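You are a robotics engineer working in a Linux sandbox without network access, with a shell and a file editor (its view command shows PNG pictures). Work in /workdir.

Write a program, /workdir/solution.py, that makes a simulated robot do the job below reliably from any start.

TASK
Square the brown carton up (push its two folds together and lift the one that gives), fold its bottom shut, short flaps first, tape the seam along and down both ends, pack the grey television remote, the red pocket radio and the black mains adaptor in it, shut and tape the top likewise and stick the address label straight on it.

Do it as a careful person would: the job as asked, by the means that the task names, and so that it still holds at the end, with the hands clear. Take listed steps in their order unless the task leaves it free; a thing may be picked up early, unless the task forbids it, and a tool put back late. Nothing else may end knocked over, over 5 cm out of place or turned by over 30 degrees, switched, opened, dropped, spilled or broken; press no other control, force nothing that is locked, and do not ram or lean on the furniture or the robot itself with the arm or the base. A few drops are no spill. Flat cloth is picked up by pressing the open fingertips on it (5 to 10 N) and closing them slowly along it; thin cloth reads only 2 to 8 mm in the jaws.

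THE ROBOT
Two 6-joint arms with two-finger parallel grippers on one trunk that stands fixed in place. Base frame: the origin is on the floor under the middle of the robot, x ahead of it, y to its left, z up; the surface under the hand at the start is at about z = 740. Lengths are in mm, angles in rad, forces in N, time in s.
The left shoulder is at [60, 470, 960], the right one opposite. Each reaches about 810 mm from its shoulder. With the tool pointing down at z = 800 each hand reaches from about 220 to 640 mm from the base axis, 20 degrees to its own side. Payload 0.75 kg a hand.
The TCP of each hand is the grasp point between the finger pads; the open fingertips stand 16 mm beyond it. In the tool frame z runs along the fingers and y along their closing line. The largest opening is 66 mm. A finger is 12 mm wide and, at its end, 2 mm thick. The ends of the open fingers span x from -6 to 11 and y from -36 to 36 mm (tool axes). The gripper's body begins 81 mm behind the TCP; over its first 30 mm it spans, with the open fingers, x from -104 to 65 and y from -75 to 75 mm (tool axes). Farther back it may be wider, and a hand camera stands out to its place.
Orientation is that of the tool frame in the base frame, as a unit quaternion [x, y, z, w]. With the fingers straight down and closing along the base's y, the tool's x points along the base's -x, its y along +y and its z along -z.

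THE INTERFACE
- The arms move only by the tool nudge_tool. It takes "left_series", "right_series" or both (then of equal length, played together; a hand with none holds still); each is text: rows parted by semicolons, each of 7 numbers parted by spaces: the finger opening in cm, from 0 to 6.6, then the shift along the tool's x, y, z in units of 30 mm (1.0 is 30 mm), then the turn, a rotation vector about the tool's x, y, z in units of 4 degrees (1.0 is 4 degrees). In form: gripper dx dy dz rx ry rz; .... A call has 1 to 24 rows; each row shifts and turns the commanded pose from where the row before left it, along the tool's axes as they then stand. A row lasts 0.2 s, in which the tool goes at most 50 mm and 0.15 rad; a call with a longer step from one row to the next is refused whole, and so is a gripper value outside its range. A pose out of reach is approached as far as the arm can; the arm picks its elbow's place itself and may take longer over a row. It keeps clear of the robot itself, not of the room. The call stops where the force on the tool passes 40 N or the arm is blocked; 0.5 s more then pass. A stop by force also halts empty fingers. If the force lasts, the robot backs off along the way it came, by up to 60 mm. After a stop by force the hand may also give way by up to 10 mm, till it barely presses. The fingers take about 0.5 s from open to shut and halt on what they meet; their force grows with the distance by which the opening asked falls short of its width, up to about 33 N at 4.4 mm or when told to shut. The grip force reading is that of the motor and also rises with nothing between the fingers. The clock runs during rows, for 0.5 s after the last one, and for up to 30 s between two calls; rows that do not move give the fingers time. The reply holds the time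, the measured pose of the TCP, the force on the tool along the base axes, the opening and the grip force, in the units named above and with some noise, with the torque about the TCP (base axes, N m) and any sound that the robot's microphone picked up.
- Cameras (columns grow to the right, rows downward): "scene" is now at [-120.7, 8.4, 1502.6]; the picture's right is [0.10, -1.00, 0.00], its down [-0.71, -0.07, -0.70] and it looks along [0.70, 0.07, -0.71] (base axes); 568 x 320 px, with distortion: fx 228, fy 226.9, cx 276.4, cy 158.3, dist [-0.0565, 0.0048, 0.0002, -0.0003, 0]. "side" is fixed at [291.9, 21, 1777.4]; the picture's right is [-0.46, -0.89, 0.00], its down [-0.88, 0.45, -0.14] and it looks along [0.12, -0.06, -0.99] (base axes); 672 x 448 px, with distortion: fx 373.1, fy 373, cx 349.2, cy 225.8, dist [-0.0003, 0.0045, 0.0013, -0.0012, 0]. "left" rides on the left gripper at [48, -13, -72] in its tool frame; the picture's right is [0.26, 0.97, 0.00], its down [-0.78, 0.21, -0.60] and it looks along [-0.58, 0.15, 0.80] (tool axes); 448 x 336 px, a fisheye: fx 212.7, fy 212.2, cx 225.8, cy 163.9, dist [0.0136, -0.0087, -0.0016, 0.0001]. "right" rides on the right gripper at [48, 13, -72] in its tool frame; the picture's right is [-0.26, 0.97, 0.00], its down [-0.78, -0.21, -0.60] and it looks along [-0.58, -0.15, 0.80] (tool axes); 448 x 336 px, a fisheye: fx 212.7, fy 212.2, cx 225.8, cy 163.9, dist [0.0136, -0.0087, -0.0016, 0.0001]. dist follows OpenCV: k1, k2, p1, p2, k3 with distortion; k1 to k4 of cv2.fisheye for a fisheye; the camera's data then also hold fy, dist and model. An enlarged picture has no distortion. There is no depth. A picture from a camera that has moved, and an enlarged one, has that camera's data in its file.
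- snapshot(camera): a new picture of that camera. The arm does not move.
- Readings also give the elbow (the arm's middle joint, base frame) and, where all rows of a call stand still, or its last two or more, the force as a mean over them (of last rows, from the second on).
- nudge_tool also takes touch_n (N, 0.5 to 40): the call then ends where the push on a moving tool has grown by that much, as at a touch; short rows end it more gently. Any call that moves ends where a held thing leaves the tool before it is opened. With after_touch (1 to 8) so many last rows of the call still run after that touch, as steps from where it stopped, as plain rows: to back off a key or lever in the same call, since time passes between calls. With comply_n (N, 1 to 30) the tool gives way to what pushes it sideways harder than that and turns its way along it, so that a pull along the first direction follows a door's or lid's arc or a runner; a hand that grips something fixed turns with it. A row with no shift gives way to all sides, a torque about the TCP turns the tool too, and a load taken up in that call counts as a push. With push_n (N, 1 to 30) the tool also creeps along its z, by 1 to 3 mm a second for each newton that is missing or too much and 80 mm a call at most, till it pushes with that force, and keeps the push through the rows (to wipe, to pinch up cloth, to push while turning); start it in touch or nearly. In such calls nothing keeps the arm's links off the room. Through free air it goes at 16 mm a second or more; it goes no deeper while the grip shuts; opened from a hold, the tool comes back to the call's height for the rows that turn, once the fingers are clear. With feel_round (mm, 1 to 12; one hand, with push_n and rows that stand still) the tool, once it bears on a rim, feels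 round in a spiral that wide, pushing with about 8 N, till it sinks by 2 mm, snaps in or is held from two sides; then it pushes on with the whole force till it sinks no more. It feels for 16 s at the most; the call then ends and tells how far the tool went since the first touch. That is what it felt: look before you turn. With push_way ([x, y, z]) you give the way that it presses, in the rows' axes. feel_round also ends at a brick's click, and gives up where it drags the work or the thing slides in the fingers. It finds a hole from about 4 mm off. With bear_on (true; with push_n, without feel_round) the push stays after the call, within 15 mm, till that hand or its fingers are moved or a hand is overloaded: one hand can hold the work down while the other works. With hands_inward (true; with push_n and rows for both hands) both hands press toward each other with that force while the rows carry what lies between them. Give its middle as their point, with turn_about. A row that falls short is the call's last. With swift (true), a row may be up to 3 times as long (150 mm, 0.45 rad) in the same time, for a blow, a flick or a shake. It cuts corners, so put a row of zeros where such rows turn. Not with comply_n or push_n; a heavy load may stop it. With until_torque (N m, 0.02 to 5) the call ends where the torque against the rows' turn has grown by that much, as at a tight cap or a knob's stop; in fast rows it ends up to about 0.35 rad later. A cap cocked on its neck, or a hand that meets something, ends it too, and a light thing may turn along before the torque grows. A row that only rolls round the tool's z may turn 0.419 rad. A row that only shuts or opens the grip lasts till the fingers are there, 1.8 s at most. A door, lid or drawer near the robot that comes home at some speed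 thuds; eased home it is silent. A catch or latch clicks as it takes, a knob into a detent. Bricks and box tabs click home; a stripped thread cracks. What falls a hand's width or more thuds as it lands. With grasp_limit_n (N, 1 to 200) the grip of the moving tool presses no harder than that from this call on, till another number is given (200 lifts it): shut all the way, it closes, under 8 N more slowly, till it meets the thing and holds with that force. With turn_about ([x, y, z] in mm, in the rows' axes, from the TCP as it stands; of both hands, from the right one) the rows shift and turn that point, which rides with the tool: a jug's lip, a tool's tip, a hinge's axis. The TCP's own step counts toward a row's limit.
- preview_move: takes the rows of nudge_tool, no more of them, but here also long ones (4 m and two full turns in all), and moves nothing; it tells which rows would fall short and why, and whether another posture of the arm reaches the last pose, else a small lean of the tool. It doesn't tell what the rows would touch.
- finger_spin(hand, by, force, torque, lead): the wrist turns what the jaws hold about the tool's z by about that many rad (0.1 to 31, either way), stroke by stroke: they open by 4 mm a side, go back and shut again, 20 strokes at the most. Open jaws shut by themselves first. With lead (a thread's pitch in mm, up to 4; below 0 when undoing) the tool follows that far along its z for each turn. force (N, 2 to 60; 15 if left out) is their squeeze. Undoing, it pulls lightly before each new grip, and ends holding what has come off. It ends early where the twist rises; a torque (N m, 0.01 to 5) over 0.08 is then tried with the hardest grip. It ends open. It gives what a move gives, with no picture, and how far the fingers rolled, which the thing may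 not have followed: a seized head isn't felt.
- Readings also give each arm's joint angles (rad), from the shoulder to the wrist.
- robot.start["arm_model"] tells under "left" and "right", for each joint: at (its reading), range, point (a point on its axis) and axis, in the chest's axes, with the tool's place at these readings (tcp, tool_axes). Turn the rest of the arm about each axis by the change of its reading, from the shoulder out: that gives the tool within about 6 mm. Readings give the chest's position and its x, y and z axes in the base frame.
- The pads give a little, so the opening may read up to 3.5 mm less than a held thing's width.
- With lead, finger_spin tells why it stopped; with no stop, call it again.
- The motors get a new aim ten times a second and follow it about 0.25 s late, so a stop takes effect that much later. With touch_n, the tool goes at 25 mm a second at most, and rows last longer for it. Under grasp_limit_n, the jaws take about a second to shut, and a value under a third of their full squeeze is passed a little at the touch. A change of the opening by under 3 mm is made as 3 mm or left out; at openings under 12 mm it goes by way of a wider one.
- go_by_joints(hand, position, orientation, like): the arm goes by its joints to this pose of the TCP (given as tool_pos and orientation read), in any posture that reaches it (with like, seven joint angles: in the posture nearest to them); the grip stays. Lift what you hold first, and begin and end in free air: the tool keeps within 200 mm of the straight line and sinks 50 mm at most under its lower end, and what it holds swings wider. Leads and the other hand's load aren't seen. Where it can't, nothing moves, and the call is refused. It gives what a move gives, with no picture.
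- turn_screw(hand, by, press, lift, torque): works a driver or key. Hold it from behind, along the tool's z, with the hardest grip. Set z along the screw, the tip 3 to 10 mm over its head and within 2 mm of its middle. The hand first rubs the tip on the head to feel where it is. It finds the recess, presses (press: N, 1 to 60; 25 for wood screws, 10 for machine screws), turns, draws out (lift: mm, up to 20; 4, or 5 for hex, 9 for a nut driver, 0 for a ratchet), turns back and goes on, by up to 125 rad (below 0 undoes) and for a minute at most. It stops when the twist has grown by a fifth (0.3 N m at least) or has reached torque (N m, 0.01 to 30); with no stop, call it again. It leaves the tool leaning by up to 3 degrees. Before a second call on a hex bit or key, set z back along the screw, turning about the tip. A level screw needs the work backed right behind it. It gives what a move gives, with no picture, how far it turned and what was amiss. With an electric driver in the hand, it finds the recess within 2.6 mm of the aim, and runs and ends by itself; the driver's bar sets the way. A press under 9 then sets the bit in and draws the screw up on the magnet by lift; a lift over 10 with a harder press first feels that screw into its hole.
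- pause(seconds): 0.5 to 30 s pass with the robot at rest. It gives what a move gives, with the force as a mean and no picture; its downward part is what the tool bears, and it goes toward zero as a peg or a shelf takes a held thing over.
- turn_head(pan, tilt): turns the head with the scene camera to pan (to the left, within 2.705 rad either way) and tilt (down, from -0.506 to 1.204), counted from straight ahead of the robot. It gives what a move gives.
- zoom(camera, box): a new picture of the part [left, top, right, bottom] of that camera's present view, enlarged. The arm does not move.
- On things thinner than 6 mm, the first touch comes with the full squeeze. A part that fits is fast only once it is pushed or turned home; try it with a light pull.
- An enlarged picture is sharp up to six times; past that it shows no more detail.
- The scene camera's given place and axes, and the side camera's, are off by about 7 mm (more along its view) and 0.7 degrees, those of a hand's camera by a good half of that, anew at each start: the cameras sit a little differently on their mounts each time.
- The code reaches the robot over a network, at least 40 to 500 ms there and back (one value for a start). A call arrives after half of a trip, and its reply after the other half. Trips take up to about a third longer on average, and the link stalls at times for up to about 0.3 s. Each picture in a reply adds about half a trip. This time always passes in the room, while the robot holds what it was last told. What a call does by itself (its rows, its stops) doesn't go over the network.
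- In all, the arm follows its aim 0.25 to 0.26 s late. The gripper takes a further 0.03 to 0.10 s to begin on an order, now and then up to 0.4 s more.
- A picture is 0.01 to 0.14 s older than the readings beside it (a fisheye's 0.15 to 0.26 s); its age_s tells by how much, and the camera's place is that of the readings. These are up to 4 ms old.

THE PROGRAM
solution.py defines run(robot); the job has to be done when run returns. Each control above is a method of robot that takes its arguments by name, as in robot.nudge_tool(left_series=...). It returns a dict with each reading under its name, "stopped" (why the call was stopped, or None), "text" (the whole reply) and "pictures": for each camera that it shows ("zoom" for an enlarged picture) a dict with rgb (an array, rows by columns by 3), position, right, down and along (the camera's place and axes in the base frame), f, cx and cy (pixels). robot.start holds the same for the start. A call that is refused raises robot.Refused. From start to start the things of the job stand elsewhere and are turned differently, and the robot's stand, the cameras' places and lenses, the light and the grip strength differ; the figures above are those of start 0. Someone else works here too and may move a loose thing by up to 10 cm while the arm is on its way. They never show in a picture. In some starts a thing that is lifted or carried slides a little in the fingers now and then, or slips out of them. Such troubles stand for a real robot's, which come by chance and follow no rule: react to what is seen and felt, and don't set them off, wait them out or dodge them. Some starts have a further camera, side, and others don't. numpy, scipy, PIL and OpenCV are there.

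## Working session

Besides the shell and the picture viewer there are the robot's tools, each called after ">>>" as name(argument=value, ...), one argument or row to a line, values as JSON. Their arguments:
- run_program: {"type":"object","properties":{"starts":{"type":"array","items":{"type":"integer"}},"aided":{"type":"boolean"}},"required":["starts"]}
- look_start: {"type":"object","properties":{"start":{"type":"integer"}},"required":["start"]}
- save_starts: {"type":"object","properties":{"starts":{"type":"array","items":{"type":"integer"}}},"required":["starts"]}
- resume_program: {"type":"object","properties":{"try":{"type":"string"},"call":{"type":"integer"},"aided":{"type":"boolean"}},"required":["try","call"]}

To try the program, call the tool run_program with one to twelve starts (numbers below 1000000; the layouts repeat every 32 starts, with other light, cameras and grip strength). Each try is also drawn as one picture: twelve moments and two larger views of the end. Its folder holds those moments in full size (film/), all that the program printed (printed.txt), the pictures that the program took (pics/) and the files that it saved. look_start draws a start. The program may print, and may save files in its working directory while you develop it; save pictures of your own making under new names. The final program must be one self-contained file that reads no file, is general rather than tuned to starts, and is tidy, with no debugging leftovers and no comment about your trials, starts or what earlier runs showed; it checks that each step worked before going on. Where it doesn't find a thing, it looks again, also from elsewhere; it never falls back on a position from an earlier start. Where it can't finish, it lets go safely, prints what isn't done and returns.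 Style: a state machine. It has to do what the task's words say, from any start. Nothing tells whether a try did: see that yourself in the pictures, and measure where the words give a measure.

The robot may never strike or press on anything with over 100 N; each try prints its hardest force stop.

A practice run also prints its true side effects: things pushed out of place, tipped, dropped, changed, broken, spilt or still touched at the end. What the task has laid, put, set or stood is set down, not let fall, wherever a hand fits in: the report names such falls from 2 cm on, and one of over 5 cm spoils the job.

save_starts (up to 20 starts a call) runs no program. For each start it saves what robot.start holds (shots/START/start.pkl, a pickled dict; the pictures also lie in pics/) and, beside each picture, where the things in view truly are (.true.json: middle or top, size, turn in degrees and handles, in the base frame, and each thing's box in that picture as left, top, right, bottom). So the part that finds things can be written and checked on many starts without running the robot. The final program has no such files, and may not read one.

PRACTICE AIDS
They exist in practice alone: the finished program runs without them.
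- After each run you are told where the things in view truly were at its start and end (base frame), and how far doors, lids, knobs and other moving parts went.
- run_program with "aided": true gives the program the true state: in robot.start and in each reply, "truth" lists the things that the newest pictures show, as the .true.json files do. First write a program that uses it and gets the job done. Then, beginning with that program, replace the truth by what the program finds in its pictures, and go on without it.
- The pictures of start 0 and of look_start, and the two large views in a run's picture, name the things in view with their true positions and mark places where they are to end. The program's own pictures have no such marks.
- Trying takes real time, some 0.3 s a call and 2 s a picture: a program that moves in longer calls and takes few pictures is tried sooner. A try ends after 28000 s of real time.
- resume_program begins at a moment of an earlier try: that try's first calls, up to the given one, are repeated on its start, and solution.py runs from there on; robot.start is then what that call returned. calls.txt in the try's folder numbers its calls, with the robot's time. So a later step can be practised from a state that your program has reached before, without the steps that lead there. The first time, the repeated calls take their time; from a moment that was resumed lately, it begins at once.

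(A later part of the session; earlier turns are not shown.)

```bash
cd /workdir && cat src/e_job.py
```

```text
# ---------------------------------------------------------------- the job

# The state to go on from after a trouble, where it is not the same one.
RESUME = {'square': 'find_carton', 'arrange': 'find_carton', 'stand': 'find_carton', 'fold_long': 'check_tape', 'tape': 'check_tape',
          'return_gun': 'check_tape', 'turn_over': 'find_side', 'stick_label': 'check_label', 'press_label': 'check_label'}
STEPS = 'carton squared', 'bottom shut and taped', 'things packed', 'top shut and taped', 'label stuck on'


class Job:
    """The state machine. Each state is a method that does one step, checks it and names the next state."""

    def __init__(self, robot):
        self.arms = Arms(robot)
        self.eyes = Eyes(self.arms)
        self.state = 'survey'
        self.steps_done = 0
        self.setbacks = collections.Counter()
        self.upright = False
        self.flaps = [0, 0, 0, 0]
        self.packed = []
        self.skew = self.tilt = 0
        self.site = self.box = self.gun_home = self.carried = self.put_back = None

    def run(self):
        for _ in range(150):
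            if self.state == 'done':
                return
            self.step()
        self.give_up()

    def step(self):
        try:
            self.state = getattr(self, self.state)()
        except Trouble as trouble:
            print('%s: %s' % (self.state, trouble))
            self.setbacks[self.state, self.upright] += 1
            if self.setbacks[self.state, self.upright] > (6 if self.state == 'pack' else 3):
                self.state = self.give_up()
            else:
                self.let_go(('right',) if self.state == 'take_gun' else HANDS)
                self.state = RESUME.get(self.state, self.state)

    def give_up(self):
        self.let_go(HANDS)
        print('Not done: ' + ', '.join(STEPS[self.steps_done:]))
        return 'done'

    def let_go(self, hands):
        """Sets down what is held, and takes the hands up and out of the way."""
        arms = self.arms
        actions = [self.set_down] if arms.held else []
        for hand in hands:
            actions += [functools.partial(self.withdraw, hand), functools.partial(arms.park, hand)]
        for action in actions:
            try:
                action()
            except Trouble as trouble:
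                print('letting go: %s' % trouble)
            arms.held = None

    def set_down(self):
        self.arms.grip(self.arms.held, 0)
        if self.arms.width(self.arms.held) > 8:
            self.put_back()

    def withdraw(self, hand):
        arms = self.arms
        if not arms.parked(hand):
            arms.grip(hand, min(66, arms.width(hand) + 14))
            self.rise(hand, 1020 - arms.tip(hand)[2])

    def rise(self, hand, by):
        """Goes up, and as far towards the shoulder as the arm's reach asks."""
        p, axes = self.arms.target(hand)
        inward = unit(at_height(SHOULDER[hand] - p, 0))
        for back in range(0, 200, 10):
            if reaches(hand, [(p + max(by, 0) * Z + back * inward, axes)]):
                return self.arms.shift(hand, max(by, 0) * Z + back * inward)

    # ------------------------------------------------------------ setting the carton up

    def survey(self):
        self.eyes.calibrate()
        self.eyes.find('label')
        return 'arrange'

    def item_outlines(self):
        return np.concatenate([self.eyes.find(name).outline(*size[:2]) for name, size in ITEMS.items()])

    def choose_site(self, leftmost, yaw):
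        """Where the carton is to stand: before the label feeder and clear of the things that go into it."""
        site = Place([np.clip(self.eyes.seen['label'].origin[0] - 254, 350, 405), leftmost, TABLE], yaw)
        room = site.local(self.item_outlines())[:, 1].min() - HALF_WIDE - 22
        self.site = Place(site.origin + min(0, room) * Y, site.yaw)

    @staticmethod
    def backing(flat, across, up, tilt):
        """The left hand's pose beside the flat carton's left fold."""
        return by_tip(flat.at(0, HALF_FLAT + across, up), leaning(-flat.v, tilt, -flat.u))

    def arrange(self):
        """Slides the flat carton to where both hands have room and reach at its folds."""
        flat, items, label = self.eyes.find('flat carton'), self.item_outlines(), self.eyes.seen['label']
        gun = self.eyes.find('gun')
        others = np.concatenate([Place(label.at(26), label.yaw).outline(130, 125), Place(gun.at(-120, -25), gun.yaw).outline(130, 30),
                                 gun.origin + circle(55, 0)[:, 0]])

        def room(place):
            """How much more room there is than the hands and the opening carton need."""
            left, right = (Place(place.at(0, side * HALF_FLAT), place.yaw) for side in (1, -1))
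            return min(left.distance(items, 50, 80) - 2, right.distance(others, 20, 70) - 5, place.distance(items, 243, 373) - 22,
                       place.distance(others, 243, 373) - 8, place.origin[0] - max(label.origin[0] - 264, 365))

        def tilts(place, spare):
            return [tilt for tilt in (14, 18, 22, 26, 30)
                    if reaches('left', [self.backing(place, 12, up, tilt) for up in (-2, 60)], spare)]

        if room(flat) > -2 * self.setbacks['slides'] and tilts(flat, 4) and abs(flat.yaw) < 16:
            self.tilt = tilts(flat, 4)[0]
            return 'square'
        self.setbacks['slides'] += 1
        require(self.setbacks['slides'] < 7, 'the flat carton does not go where there is room')
        places = [Place(flat.origin + [x, y, 0], yaw)
                  for x in range(-130, 41, 10) for y in range(-90, 91, 10) for yaw in range(-12, 13, 4)]
        costs = [60 * max(0, 10 - room(place)) + np.linalg.norm(place.origin - flat.origin) + 2 * abs(place.yaw - flat.yaw)
                 for place in places]
        nearest = [(costs[i], places[i]) for i in np.argsort(costs)[:300]]
        goal = min(nearest, key=lambda option: option[0] + 5 * min(tilts(option[1], 14), default=200))[1]
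        if np.linalg.norm(goal.origin - flat.origin) + 2 * abs(goal.yaw - flat.yaw) < 12 and tilts(flat, 4):
            self.tilt = tilts(flat, 4)[0]
            return 'square'
        self.slide(flat, goal)
        self.eyes.seen['flat carton'] = goal
        return 'arrange'

    def slide(self, flat, goal):
        """Presses the fingertips on the flat carton and rubs it to and fro, for it turns only while it slides."""
        arms, legs = self.arms, 1 + int(abs(goal.yaw - flat.yaw) / 2)
        way = [Place(flat.origin + (goal.origin - flat.origin) * k / legs + 11 * (-1)**k * X, flat.yaw + (goal.yaw - flat.yaw) * k / legs)
               for k in range(1, legs)]

        def on(place, up):
            return by_tip(place.at(0, -20, up), leaning(place.u, 0, place.v))

        arms.fly({'right': on(flat, 90)}, {'right': 66})
        arms.go('right', on(flat, 25))
        arms.creep({'right': [on(flat, 7)]})
        arms.press({'right': -12 * Z})
        arms.go('right', *[on(place, arms.tip('right')[2] - TABLE) for place in way + [goal]], speed=50, steady=True)
        arms.shift('right', 90 * Z)
        arms.park('right')

    def square(self):
        """The left hand backs one fold. The right pushes the other, lifts it and leads it over, past upright."""
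        arms, flat = self.arms, self.eyes.seen['flat carton']
        pusher = leaning(flat.v, 11, flat.v)

        def left(across, up, tilt=0):
            return self.backing(flat, across, up, max(tilt, self.tilt))

        def right(across, up):
            return by_tip(flat.at(0, across + 3 - HALF_FLAT, up), pusher)

        def arc(angle, up=0):
            return right((160.5 if angle < 70 else 163.5) - 140 * cosd(angle), 140.5 * sind(angle) + up)

        arms.fly({'left': left(12, 60), 'right': right(-2, 60)}, {'left': 40, 'right': 21})
        moved = self.eyes.shifted('flat carton', 8, 0.35)
        require(not moved, 'the flat carton has been moved')
        arms.move({'left': [left(12, 12)], 'right': [right(-2, 16)]}, speed=80)
        arms.creep({'left': [left(12, -2)], 'right': [right(-2, 3)]})
        arms.go('right', right(22, 3), right(30, 10), right(30, 31), right(32, 41), speed=40, steady=True)
        rise = ((25, 20, 0), (40, 28, 1), (55, 34, 3), (68, 38, 8), (78, 42, 16), (88, 46, 24), (96, 48, 28))
        arms.move({'right': [arc(angle) for angle, _, _ in rise],
                   'left': [left(12 - 0.15 * up, 2 + up, tilt) for _, tilt, up in rise]}, speed=70)
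        arms.go('right', arc(96, -5))
        arms.go('left', left(82, 80, 48), left(150, 180, 35))
        arms.go('right', *[arc(angle) for angle in (100, 110, 120, 130)], speed=70)
        arms.call('pause', seconds=7)
        arms.go('right', *[arc(angle, 8) for angle in (120, 110, 100, 90, 80)], speed=60)
        arms.shift('right', 100 * Z - 10 * flat.v)
        arms.park()
        return 'stand'

    def find_carton(self):
        """Sees whether the carton lies flat, lies open or stands."""
        flat = self.eyes.seen.get('flat carton', Place([450, -220, TABLE], 0))
        view = self.eyes.look(flat.at(up=60), 700)
        scores = {'arrange': SHAPES['flat carton'].locate(view, flat, 120, 30).score + 0.05,
                  'stand': fit_tube(view, Place(flat.at(0, 75), flat.yaw), 120).score}
        if self.site:
            scores['fold_short'] = fit_open_box(view, self.on_site(), 120, self.flaps).score
        return max(scores, key=scores.get)

    def stand(self):
        """Takes the lying tube by its upper bottom flap and stands it on its top flaps."""
        arms, flat = self.arms, self.eyes.seen['flat carton']
        tube = self.eyes.search('opened carton', fit_tube, Place(flat.at(0, 75), flat.yaw), 480, 0.55)
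        require(abs(tube.lean) < 20, 'the carton is not square')
        self.steps_done = 1
        self.choose_site(-175, -10)
        pivot, goal = tube.at(121), self.site.at(0, HALF_WIDE)

        def pose(part, tip, back=0):
            axes = rot(Z, tube.yaw + (self.site.yaw - 90 - tube.yaw) * part) @ rot(Y, tip)
            p = pivot + (goal - pivot) * min(1, 1.5 * part) + axes @ [-211 - back, 0, 155.3]
            return p, axes @ frame(rot(Y, 15 - tip / 6) @ X, -Z)

        def raised(pose, by):
            return pose[0] + by * Z, pose[1]

        arms.fly({'right': raised(pose(0, 0, 70), 120)}, {'right': 50})
        arms.go('right', pose(0, 0, 70))
        arms.creep({'right': [pose(0, 0)]}, speed=90)
        arms.grip('right', 0)
        arms.go('right', *[raised(pose(*step), 8) for step in ((0, 15), (0.15, 30), (0.4, 45), (0.65, 58), (0.85, 68), (1, 76))])
        arms.go('right', pose(1, 83))
        arms.creep({'right': [pose(1, 90)]})
        arms.grip('right', 40)
        arms.shift('right', 90 * Z)
        arms.park('right')
        self.box = self.on_site()
        self.find_box()
        return 'fold_short'

    # ------------------------------------------------------------ folding

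    def on_site(self):
        """The middle of the rim, at the height of the upper long flaps' hinges, of a carton on its site."""
        return Place(self.site.at(up=WALL + (CARD if self.upright else FLAP)), self.site.yaw)

    def find_box(self, shut=False):
        guess = self.box or self.on_site()
        if shut:
            self.box = self.eyes.search('shut carton', fit_shut_box, guess, 420, 0.3, (24, 110), self.eyes.look_twice)
        else:
            self.box = self.eyes.search('open carton', lambda *where: fit_open_box(*where, self.flaps), guess, 440, 0.55)
        return self.box

    def fold_short(self):
        for which, end in enumerate((-1, 1)):
            for creases in range(4):
                box = self.centred_box()
                angle = box.flaps[which] if self.flaps[which] else 0
                if angle > 72:
                    break
                require(creases < 3, 'a short flap does not stay down')
                self.crease_short(box, end, angle)
                self.arms.park('right')
                self.flaps[which] = 86
        return 'fold_long'

    def centred_box(self):
        """Finds the open carton. If it has strayed, takes it by its right long flap and drags it back to its site."""
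        arms, box, site = self.arms, self.find_box(), self.on_site()
        if np.linalg.norm(box.origin - site.origin) < 22 and abs(box.yaw - site.yaw) < 8:
            return box

        def on_flap(place, angle, up=0):
            return by_tip(place.at(0, 55 * sind(angle) - 77, 55 * cosd(angle) - 4 + up), leaning(place.u, 0, place.v))

        arms.fly({'right': on_flap(box, self.flaps[3], 70)}, {'right': 60})
        arms.creep({'right': [on_flap(box, self.flaps[3]), on_flap(box, 0)]})
        arms.grip('right', 0)
        arms.go('right', on_flap(site, 0), speed=50, spin=15, steady=True)
        arms.grip('right', 40)
        arms.shift('right', 70 * Z)
        arms.park('right')
        self.box, self.flaps[3] = site, self.flaps[3] / 3
        return self.find_box()

    def crease_short(self, box, end, start):
        """Turns a short flap in by pinching it, lays it flat and then overbends it, so that it stays down."""
        arms, out = self.arms, end * box.u
        lean = 0.12 if end > 0 else 0
        hinge = box.at(110 * end, 8 + 70 * lean, -4.5)

        def axes(tilt):
            return frame(out * sind(tilt) - Z * cosd(tilt) + lean * box.v, -box.u)

        def on_flap(angle, radius, tilt, opening, up=0):
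            face = hinge + radius * (Z * cosd(angle) - out * sind(angle)) + CARD * (out * cosd(angle) + Z * sind(angle))
            return by_tip(face - opening / 2 * (out * cosd(tilt) + Z * sind(tilt)) + up * Z, axes(tilt))

        def over(inward, up):
            return by_tip(hinge - inward * out + up * Z, axes(0))

        def creep(*poses):
            arms.creep({'right': poses})

        arms.fly({'right': over(start / 2, 100)}, {'right': 64 if start else 50})
        creep(over(start / 2 - 2, 54))
        arms.grip('right', 0)
        creep(*[on_flap(angle, 54, angle, CARD, -1) for angle in (8, 16, 25)])
        creep(*[on_flap(angle, 54, angle, CARD, -2) for angle in (33, 42, 52)])
        for opening, angle, radius, tilt in (16, 64, 50, 46), (34, 77, 46, 20), (45, 88, 44, 0):
            arms.grip('right', opening)
            creep(on_flap(angle, radius, tilt, opening))
        creep(on_flap(105, 43, 0, 45))
        arms.go('right', over(60, 30), over(45, 80), over(10, 80), grip=52)
        arms.go('right', over(10, 10), speed=90)
        creep(over(9, -24))
        arms.grip('right', 18)
        arms.call('pause', seconds=30)
        arms.grip('right', 44)
        arms.go('right', over(14, 100))

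    def beside_flap(self, box, hand, angle, off=0.0, radius=55):
        """The pose with a fingertip on the outer face of a long flap, or off it."""
        side = 1 if hand == 'left' else -1
        tip = box.at(0, side * (75 - radius * sind(angle) + (9.5 + off) * cosd(angle)), radius * cosd(angle) + CARD * sind(angle))
< truncated lines 314-478 >
...look(box.origin, 380), self.eyes.glance(box.at(HALF_LONG), 130 * box.u - 60 * box.v)
        near, far = ([(end * HALF_LONG, -down) for down in (10, 16, 22, 28)] for end in (-1, 1))
        print('covered', front.taped(box, SEAM), front.taped(box, near), back.taped(box, far))
        if min(front.taped(box, SEAM), front.taped(box, near), back.taped(box, far)) < 0.7:
            self.setbacks['tapes', self.upright] += 1
            require(self.setbacks['tapes', self.upright] < 6, 'the tape does not stick')
            self.flaps[2:] = 53, 53
            sprung = fit_open_box(front, box, 24, self.flaps)
            if sprung.score > 0.55 and max(sprung.flaps[2:]) < 70 and front.taped(box, SEAM) < 0.3:
                self.box = sprung
                self.centred_box()
            return 'fold_long'
        self.steps_done = 4 if self.upright else 2
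        return 'take_label' if self.upright else 'turn_over'

    # ------------------------------------------------------------ turning over and packing

    def turn_over(self):
        """The hands press the long walls between them. The left is the pivot, while the right rolls the carton over."""
        arms, box = self.arms, self.box
        self.choose_site(-195, -7)
        lean = max(self.stretch(box), self.stretch(self.site))

        def hands(off, *steps):
            poses = {h: [] for h in HANDS}
            for roll, clear in steps:
                part, tilt = roll / 180, 86 + roll / 18
                height = HALF_LONG * sind(roll) + max(106 * cosd(roll), -65 * cosd(roll)) + clear
                axis = Place(at_height(box.origin + (self.site.origin - box.origin) * part, TABLE + height),
                             box.yaw + (self.site.yaw - box.yaw) * part)
                rolled = rot(Z, axis.yaw) @ rot(Y, 15 - roll) @ leaning(Y, tilt, X)
                poses['left'].append(by_tip(axis.at(0, HALF_WIDE + off + 3, 4), leaning(heading(axis.yaw - 90 + lean), 62, axis.u)))
                poses['right'].append(by_tip(axis.at(0, -HALF_WIDE - off), rolled))
            return poses

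        def squeeze():
            return sum(side * (arms.pose(h)[0] - arms.target(h)[0]) @ box.v for h, side in zip(HANDS, (1, -1)))

        arms.fly({h: poses[0] for h, poses in hands(50, (0, 110)).items()}, {'left': 0, 'right': 64})
        arms.move(hands(25, (0, 3)))
        arms.creep(hands(8, (0, 0)))
        off = -2
        for _ in range(4):
            arms.move(hands(off, (0, 0)), speed=30, steady=True)
            if squeeze() > 9:
                break
            off -= (11 - squeeze()) / 2
        arms.move(hands(off, (0, 25)), speed=80, steady=True)
        for rolls in np.arange(15, 181, 15).reshape(6, 2):
            arms.move(hands(off, *[(roll, 22) for roll in rolls]), speed=100, spin=30, steady=True)
        arms.move(hands(off, (180, -1)), speed=40, steady=True)
        arms.move(hands(22, (180, 4)), speed=60)
        arms.move(hands(45, (180, 130)))
        arms.park()
        return 'find_side'

    def find_side(self):
        """Sees whether the taped bottom is still up or the carton stands on it."""
        view = self.eyes.look(self.site.at(up=100), 650)
        taped = fit_shut_box(view, self.box, 110)
        upright = fit_open_box(view, Place(self.site.at(up=WALL + CARD), self.site.yaw), 110, [0, 0, 0, 0])
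        if view.taped(taped, SEAM) > 0.6 and taped.score > upright.score:
            self.box = taped
            self.setbacks['turns'] += 1
            require(self.setbacks['turns'] < 4, 'the carton does not turn over')
            return 'turn_over'
        require(upright.score > 0.55, 'the carton does not stand on its bottom')
        self.upright, self.box, self.flaps = True, upright, [0, 0, 0, 0]
        return 'spread'

    def spread(self):
        """Bends the long flaps outward, which makes room for the hand."""
        arms, box = self.arms, self.centred_box()

        def both(*steps):
            return {h: [self.beside_flap(box, h, angle * part, *rest) for angle, *rest in steps] for h, part in zip(HANDS, (0.72, 1))}

        inside = {h: poses[0] for h, poses in both((0, -38)).items()}
        arms.fly({h: (p + 60 * Z, axes) for h, (p, axes) in inside.items()}, {'left': 60, 'right': 50})
        arms.move(both((0, -38)))
        arms.move(both((-15, -22), (-30, -22), (-45, -22, 50), (-60, -30, 45)), speed=60)
        arms.call('pause', seconds=2)
        arms.move({h: [(arms.target(h)[0] + 110 * Z, arms.target(h)[1])] for h in HANDS})
        arms.park()
        self.flaps[2:] = -15, -28
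        return 'pack'

    def way_to(self, hand, item, along, twist, tilt):
        """Tool poses down to a grip on a thing beside the carton, keeping off the edge of its open flap."""
        place = Place(item.at(along), item.yaw + twist)
        across = self.box.local(place.origin)[1]
        entry = place.origin + np.sign(across) * max(0, 188 - abs(across)) * self.box.v
        high = entry + (205 * Z - 50 * self.box.v if hand == 'right' else 140 * Z)
        tips = high, entry + 120 * Z, entry + 45 * Z, place.at(up=45), place.at(up=7)
        return [by_tip(tip, leaning(place.u, tilt, place.v)) for tip in tips]

    def pack(self):
        """The right hand stows what it can take, and the left passes it the rest. The radio goes in last, on top."""
        box = self.find_box()
        if self.carried and not self.lies_outside(self.carried):
            self.packed.append(self.carried)
        self.carried = None
        items = {name: self.eyes.find(name) for name in ITEMS if name not in self.packed}
        if not items:
            self.steps_done = 3
            return 'fold_short'

        def clear(name, points):
            return all(items[other].distance(points, *ITEMS[other][:2]) > 3 for other in items if other != name)

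        def takes(hand, name, item, along, twist, tilt):
            fingers = Place(item.at(along), item.yaw + twist).grid((-10 - tilt / 2, 0, 10), (-40, -33, 33, 40))
            return clear(name, fingers) and reaches(hand, self.way_to(hand, item, along, twist, tilt))

        def relays(name):
            length, width, _ = ITEMS[name]
            for across, ahead in itertools.product((195, 210, 180, 165, 225, 240), (0, 20, 40, 60)):
                relay = Place(at_height(box.at(length / 2 - 115 + ahead, across), TABLE), 0)
                outline = relay.grid(np.linspace(-length, length, 16) / 2, (-width / 2 - 10, 0, width / 2 + 10))
                if clear(name, outline) and takes('right', name, relay, *GRIP):
                    yield relay

        due = sorted(items.keys() - {'radio'} or items, key=lambda name: items[name].origin[1] + 0.5 * items[name].origin[0])
        in_the_way = [name for name in items if name not in due and box.local(items[name].origin)[1] > 0]
        for names in due, in_the_way:
            for name in names:
                if takes('right', name, items[name], *GRIP):
                    if name in due:
                        self.stow(name, items[name])
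                    else:
                        self.shift_item('right', name, items[name], GRIP)
                    return 'pack'
            for off, name, twist, tilt in itertools.product((0, 0.1, -0.1, 0.2, -0.2, 0.3, -0.3), names, (0, -12, -24), (0, 10, 20, 30, 38)):
                grip = off * ITEMS[name][0], twist, tilt
                if (ITEMS[name][1] < 50 or not twist) and takes('left', name, items[name], *grip):
                    for relay in relays(name):
                        if takes('left', name, relay, grip[0], 0, tilt):
                            self.shift_item('left', name, items[name], grip, relay)
                            return 'pack'
        raise Trouble('there is no room to take the things')

    def lies_outside(self, name):
        try:
            return self.box.distance(self.eyes.find(name).origin[None], 2 * HALF_LONG, 2 * HALF_WIDE) > 0
        except Trouble:
            return False

    def pick(self, hand, name, item, grip):
        """Takes a thing across its width and lifts it. Gives the fingertips' height over its underside.

        Close beside the carton the hand brushes its flap, so the carton is then looked for again.
        """
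        arms = self.arms
        way = self.way_to(hand, item, *grip)
        arms.fly({hand: way[0]}, {hand: 66})
        arms.go(hand, way[1])
        way = self.way_to(hand, self.eyes.confirm(name, hand), *grip)
        arms.go(hand, *way[2:4])
        arms.settle(hand, within=1.5)
        arms.creep({hand: way[4:]})
        height = arms.tip(hand)[2] - TABLE
        require(height < ITEMS[name][2] - 6, 'a finger is not down beside the %s' % name)
        arms.grip(hand, 0, rows=4)
        self.check_hold(hand, name, ITEMS[name][1])

        def put_back():
            if np.linalg.norm(arms.pose(hand)[0] - way[3][0]) > 90:
                self.rise(hand, TABLE + 205 - arms.tip(hand)[2])
                arms.go(hand, *way[:2])
            arms.go(hand, *way[2:])
            arms.grip(hand, 66)
            arms.go(hand, *way[3::-1])

        arms.held, self.put_back = hand, put_back
        arms.go(hand, *way[3:1:-1])
        self.check_hold(hand, name, ITEMS[name][1])
        if hand == 'right':
            arms.go(hand, *way[1::-1])
            if abs(self.box.local(item.origin)[1]) < 175:
                arms.play({hand: swing(arms.aim[hand], PARK[hand])})
                self.find_box()
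        return height

    def shift_item(self, hand, name, item, grip, spot=None):
        """Sets a thing down on a spot, or else on the carton's right."""
        arms = self.arms
        height = self.pick(hand, name, item, grip)
        spot = spot or Place(at_height(self.box.at(10, -205), TABLE), 0)
        way = self.way_to(hand, spot, grip[0], 0, grip[2])
        arms.go(hand, *way[0 if hand == 'right' else 2:4])
        self.check_hold(hand, name, ITEMS[name][1])
        arms.creep({hand: [by_tip(spot.at(grip[0], 0, height - 1), way[4][1])]})
        arms.held, self.eyes.seen[name] = None, spot
        arms.grip(hand, 66)
        arms.go(hand, *way[3::-1])
        arms.park(hand)

    def stow(self, name, item):
        arms = self.arms
        across, turn, bed, lean = STOWED[name]
        height = self.pick('right', name, item, GRIP)
        floor = Place(at_height(self.box.origin, TABLE + 2 * CARD), self.box.yaw)
        axes = rot(floor.u, lean) @ rot(Z, turn) @ leaning(floor.u, GRIP[2], floor.v)
        down = [by_tip(floor.at(0, across * part, up), axes) for part, up in ((0.6, 200), (0.8, 100), (1, 35 + bed))]
        self.carried = name
        arms.go('right', down[0])
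        self.check_hold('right', name, ITEMS[name][1])
        arms.go('right', *down[1:], speed=90)
        arms.creep({'right': [by_tip(floor.at(0, across, bed + height + abs(lean) / 3), axes)]}, speed=40)
        arms.held = None
        arms.grip('right', min(66, ITEMS[name][1] + 12))
        arms.go('right', *down[::-1])
        arms.grip('right', 66)
        stowed = SHAPES[name].locate(self.eyes.snapshot('right'), Place(floor.at(0, across, bed), floor.yaw + turn), 50, 30)
        print('stowed', name, floor.local(stowed.origin).round(), round(stowed.yaw - floor.yaw), round(stowed.score, 2))
        arms.park('right')
        if stowed.score > 0.65:
            self.packed.append(name)
            self.carried = None

    # ------------------------------------------------------------ labelling

    def take_label(self):
        """Gets a finger under the end that stands out from the feeder, bends that end up, pinches it and peels."""
        arms, label = self.arms, self.eyes.find('label')
        axes = leaning(label.u, 35, -label.u)

        def under(bend, opening, back=0.0, up=0.0, lean=0):
            end = label.at(22 * (1 - cosd(bend)) - 57 - back, 0, 22 * sind(bend) + up)
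            return end - 2 * axes[:, 2] - opening / 2 * axes[:, 1], rot(label.v, -lean) @ axes @ rot(Y, -self.skew)

        peeling = (50, 0, -5, 20), (50, 0, -20, 90, 13), (50, 0, 10, 140, 13)
        for self.skew in 0, 4, 8, 12, 16:
            if reaches('right', [under(*step) for step in ((50, 30),) + peeling], 5):
                break
        arms.fly({'right': under(0, 30, 40, 100)}, {'right': 30})
        arms.go('right', under(0, 30, 22, 20))
        arms.creep({'right': [under(0, 30, 18)]})
        arms.creep({'right': [under(0, 30)]})
        arms.creep({'right': [under(20, 30), under(35, 30), under(50, 30)]}, speed=30)
        arms.creep({'right': [under(50, 0, 0, 2)]}, {'right': 0}, speed=30)
        arms.grip('right', 0)
        arms.go('right', *[under(*step) for step in peeling], speed=50)
        return 'stick_label'

    def label_place(self):
        return Place(self.box.at(0, 27, CARD), self.box.yaw)

    def stick_label(self):
        """Sets the label's free end on the lid, lays the rest down towards the robot and draws the fingers off."""
        arms, spot = self.arms, self.label_place()

        def holding(along, up, tilt=58):
            p, axes = by_tip(spot.at(along, 0, up), leaning(spot.u, tilt, -spot.u))
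            return p, axes @ rot(Y, -self.skew)

        arms.go('right', holding(30, 130, 35), holding(-5, 95))
        for angles in (45,), (60, 74), (86,):
            arms.creep({'right': [holding(62 - 99 * sind(angle), 99 * cosd(angle) + 2) for angle in angles]})
        arms.grip('right', 12)
        arms.creep({'right': [holding(-48, 11), holding(-75, 11)]}, speed=40)
        arms.shift('right', 70 * Z)
        return 'press_label'

    def press_label(self):
        """Presses the label on, spot by spot, along its sides and along its middle."""
        arms, spot = self.arms, self.label_place()

        def on(along, up):
            return by_tip(spot.at(along, 0, up), leaning(spot.u, 0, spot.v))

        arms.fly({'right': on(0, 70)}, {'right': 56})
        for opening in 56, 18:
            arms.go('right', on(0, 15), grip=opening)
            arms.creep({'right': [on(0, -3)]})
            arms.press({'right': -9 * Z})
            along = 0
            for following in 16, 32, 48, -16, -32, -48:
                arms.go('right', on(along, 18), on(following, 18), on(following, -3), on(following, -3), steady=True)
                along = following
            arms.go('right', on(along, 20))
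        arms.go('right', on(0, 120))
        arms.park()
        return 'check_label'

    def check_label(self):
        self.find_box(shut=True)
        spot = self.label_place()
        label = SHAPES['stuck label'].locate(self.eyes.look(spot.origin, 300), spot, 50, 30)
        if label.score < 0.7:
            self.setbacks['labels'] += 1
            require(self.setbacks['labels'] < 4, 'the label is not on the carton')
            return 'take_label'
        if abs(label.yaw - spot.yaw) > 5:
            print('Not done: the label is %.0f degrees askew' % abs(label.yaw - spot.yaw))
        return 'done'


def run(robot):
    Job(robot).run()
```

```bash
cd /workdir && sed -n 305,482p src/e_job.py
```

```text
        arms.grip('right', 18)
        arms.call('pause', seconds=30)
        arms.grip('right', 44)
        arms.go('right', over(14, 100))

    def beside_flap(self, box, hand, angle, off=0.0, radius=55):
        """The pose with a fingertip on the outer face of a long flap, or off it."""
        side = 1 if hand == 'left' else -1
        tip = box.at(0, side * (75 - radius * sind(angle) + (9.5 + off) * cosd(angle)), radius * cosd(angle) + CARD * sind(angle))
        if hand == 'right':
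            return by_tip(tip, leaning(box.v, 35, box.u))
        axes = self.holder(box)
        return by_tip(tip + 30 * axes[:, 1] - 20 * box.u, axes)

    @staticmethod
    def stretch(box):
        """By how many degrees more the left hand has to lean to reach a carton that stands far from it."""
        return np.clip((np.linalg.norm((box.origin - SHOULDER['left'])[:2]) - 735) / 2.5, 0, 11)

    def holder(self, box):
        """The left hand's axes for work on the carton's lid."""
        towards = heading(box.yaw - 55)
        return leaning(towards, 40 + self.stretch(box), np.cross(Z, towards))

    def fold_long(self):
        """Both hands fold the long flaps at once. The left then holds them down, a finger on each."""
        arms, box = self.arms, self.box

        def both(*steps):
            return {h: [self.beside_flap(box, h, *step) for step in steps] for h in HANDS}

        first = -40 if self.upright else 0
        clear = {h: poses[0] for h, poses in both((first, 35)).items()}
        arms.fly({h: (p + 50 * Z, axes) for h, (p, axes) in clear.items()}, {'left': 60, 'right': 50})
        arms.move(both((first, 35), (first, 12)))
        for angle in range(first + 20, 81, 20):
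            arms.creep(both((angle - 10,), (angle,)), speed=70)
        arms.creep({'left': [self.beside_flap(box, 'left', 82)], 'right': [self.beside_flap(box, 'right', 94)]})
        arms.creep({'left': [by_tip(box.at(-70, 0, 12), self.holder(box))]})
        arms.creep({'left': [by_tip(box.at(-70, 0, 5), self.holder(box))]})
        arms.press({'left': -14 * Z})
        require(arms.tip('left')[2] < box.origin[2] + 22, 'the long flaps do not go down')
        arms.shift('right', 60 * Z - 40 * box.v)
        arms.park('right')
        return 'take_gun'

    # ------------------------------------------------------------ taping

    def gun_way(self, place):
        """Tool poses from the gun lying in a place to the gun hanging nose down just over the table."""
        poses, lying = [], place.at(*ROLL_TO_ROLLER)
        for part in np.linspace(0, 1, 13):
            axes = rot(Z, place.yaw + (-95 - place.yaw) * part) @ rot(Y, 90 * part)
            roller = lying + (np.array([self.site.origin[0] + 55, min(-440, self.box.origin[1] - 240), 0]) - lying) * part
            height = TABLE + 30 * cosd(90 * part) + ROLLER * sind(90 * part) + 25 * max(0, part - 0.6)
            poses.append((at_height(roller, height) + axes @ GUN_GRIP, axes @ GUN_TO_TOOL))
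        return poses

    def take_gun(self):
        arms = self.arms
        if arms.parked('left'):
            return 'check_tape'
        self.find_box(shut=True)
        p, axes = self.gun_way(self.eyes.find('gun'))[0]
        arms.fly({'right': (p + 90 * Z, axes)}, {'right': 66})
        arms.shift('right', -30 * Z)
        gun = self.eyes.confirm('gun', 'right')
        if not self.gun_home or np.linalg.norm(gun.origin - self.gun_home.origin) > 32:
            self.gun_home = gun
        way = self.gun_way(gun)
        arms.go('right', (way[0][0] + 30 * Z, way[0][1]))
        arms.creep({'right': [way[0]]})
        arms.grip('right', 0, rows=4)
        self.check_hold('right', 'gun', HANDLE)
        arms.held, self.put_back = 'right', self.return_gun
        arms.go('right', *way[1:])
        arms.shift('right', 220 * Z)
        self.check_hold('right', 'gun', HANDLE)
        return 'tape'

    def check_hold(self, hand, name, width):
        if abs(self.arms.width(hand) + 1.5 - width) > 7:
            self.arms.held = None
            raise Trouble('the %s is not in the jaws' % name)

    def tape(self):
        """Rolls the tape up the far end, along the seam and down the near end, and cuts it there."""
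        gun = Gun(self.arms, Place(self.box.at(up=CARD), self.box.yaw))
        for _ in range(2):
            self.arms.go('right', *[gun.pose(OUT + 28, 80, 5)] * 2)
            require(self.sight_roller(gun), 'the roller is not to be seen')
        self.tape_far_end(gun)
        self.sight_roller(gun)
        self.tape_seam(gun)
        self.tape_near_end(gun)
        return 'return_gun'

    def sight_roller(self, gun):
        """Sees how far the gun has turned in the jaws."""
        reckoned = Place(gun.roller(), gun.lid.yaw)
        places = reckoned.grid(np.arange(-6, 15), np.arange(-44, 45))
        scores = SHAPES['roller'].match(self.eyes.look(reckoned.origin, 240), np.insert(places, 3, reckoned.yaw, 1), 1.2)
        print('roller', reckoned.local(places[scores.argmax()]).round(), round(scores.max(), 2))
        if scores.max() > 0.7:
            gun.droop += reckoned.local(places[scores.argmax()])[1] / -GUN_GRIP[0] / DEG
        return scores.max() > 0.7

    def tape_far_end(self, gun):
        self.arms.go('right', gun.pose(OUT + 22, -35, 5))
        self.arms.creep({'right': [gun.pose(OUT + 12, -48, 5)]})
        gun.bear(OUT + 2, -48, 5, gun.lid.u, 1.8, 24)
        gun.lid = Place(gun.lid.at(gun.where()[0] + 1 - OUT), gun.lid.yaw)
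        for up in -48, -36, -24, -13:
            gun.wring(OUT - 4, up, 5, gun.lid.u, 0.2)
        gun.twist = 0
        gun.roll((OUT + 3, -10, 5), (OUT + 3, 16, 5), *[(OUT - 8, 32, 5)] * 3)

    def tape_seam(self, gun):
        """Halfway along, the left hand gives way and takes hold again behind the roller."""
        arms, lid, axes = self.arms, gun.lid, self.holder(self.box)
        gun.plan((102, 28, 15), (35, -8, 12), (-55, -8, -35), (-112, -8, -35), (-OUT - 14, -7, -58), (-OUT, -54, -58))
        gun.roll((102, 28, 15))
        top = gun.bear(102, 4, 15, Z, 6, 24)[1]
        require(gun.where()[1] > -4, 'the roller is not on the lid')
        top = gun.bear(55, top, 15, Z, 6, 6)[1]
        gun.roll((35, top, 12))
        self.check_hold('right', 'gun', HANDLE)
        arms.shift('left', 45 * Z)
        arms.go('left', by_tip(lid.at(25, 58, 45), axes), by_tip(lid.at(25, 58, 14), axes), grip=20)
        arms.creep({'left': [by_tip(lid.at(25, 58, 2), axes)]})
        arms.press({'left': -16 * Z})
        gun.roll((-15, top, -15))
        top = gun.bear(-55, top, -35, Z, 5.5, 10)[1]
        top = gun.bear(-102, top, -35, Z, 5.5, 6)[1]
        gun.roll((-112, top, -35), (-114, 16, -45), (-OUT - 6, 14, -54), (-OUT - 10, -7, -58))

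    def tape_near_end(self, gun):
        arms = self.arms
        arms.creep({'right': [gun.pose(-OUT - 6, -8, -58)]})
        for up in -8, -23, -38, -54:
            gun.wring(4 - OUT, up, -58, -gun.lid.u, 0.06)
        arms.heard('snap')
        for lean in -48, -40, -33, -26:
            gun.roll((4 - OUT, -54, lean))
            if arms.heard('snap'):
                break
        gun.twist = 0
        gun.roll((-OUT - 14, -50, lean))
        arms.shift('right', 110 * Z)

    def return_gun(self):
        arms = self.arms
        way = self.gun_way(self.gun_home)[::-1]
        p, axes = way[0]
        if not arms.parked('left'):
            self.rise('left', 70)
            arms.park('left')
        along, across, up = self.box.local(Gun(arms, self.box).roller())
        if np.hypot(along, across) < 200:
            self.rise('right', 75 - up)
            arms.go('right', (p + (self.box.origin[2] + 65 - TABLE) * Z, axes))
        arms.go('right', (p + 15 * Z, axes))
        arms.creep({'right': way[:1]})
        arms.go('right', *way[1:], steady=True)
        arms.held = None
        arms.grip('right', 66, rows=4)
        arms.shift('right', 90 * Z)
        arms.park('right')
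        return 'check_tape'

    def check_tape(self):
        """Looks at the seam and the near end from the head, and at the far end from the right hand."""
        box = self.find_box(shut=True)
        front, back = self.eyes.look(box.origin, 380), self.eyes.glance(box.at(HALF_LONG), 130 * box.u - 60 * box.v)
        near, far = ([(end * HALF_LONG, -down) for down in (10, 16, 22, 28)] for end in (-1, 1))
        print('covered', front.taped(box, SEAM), front.taped(box, near), back.taped(box, far))
        if min(front.taped(box, SEAM), front.taped(box, near), back.taped(box, far)) < 0.7:
            self.setbacks['tapes', self.upright] += 1
```

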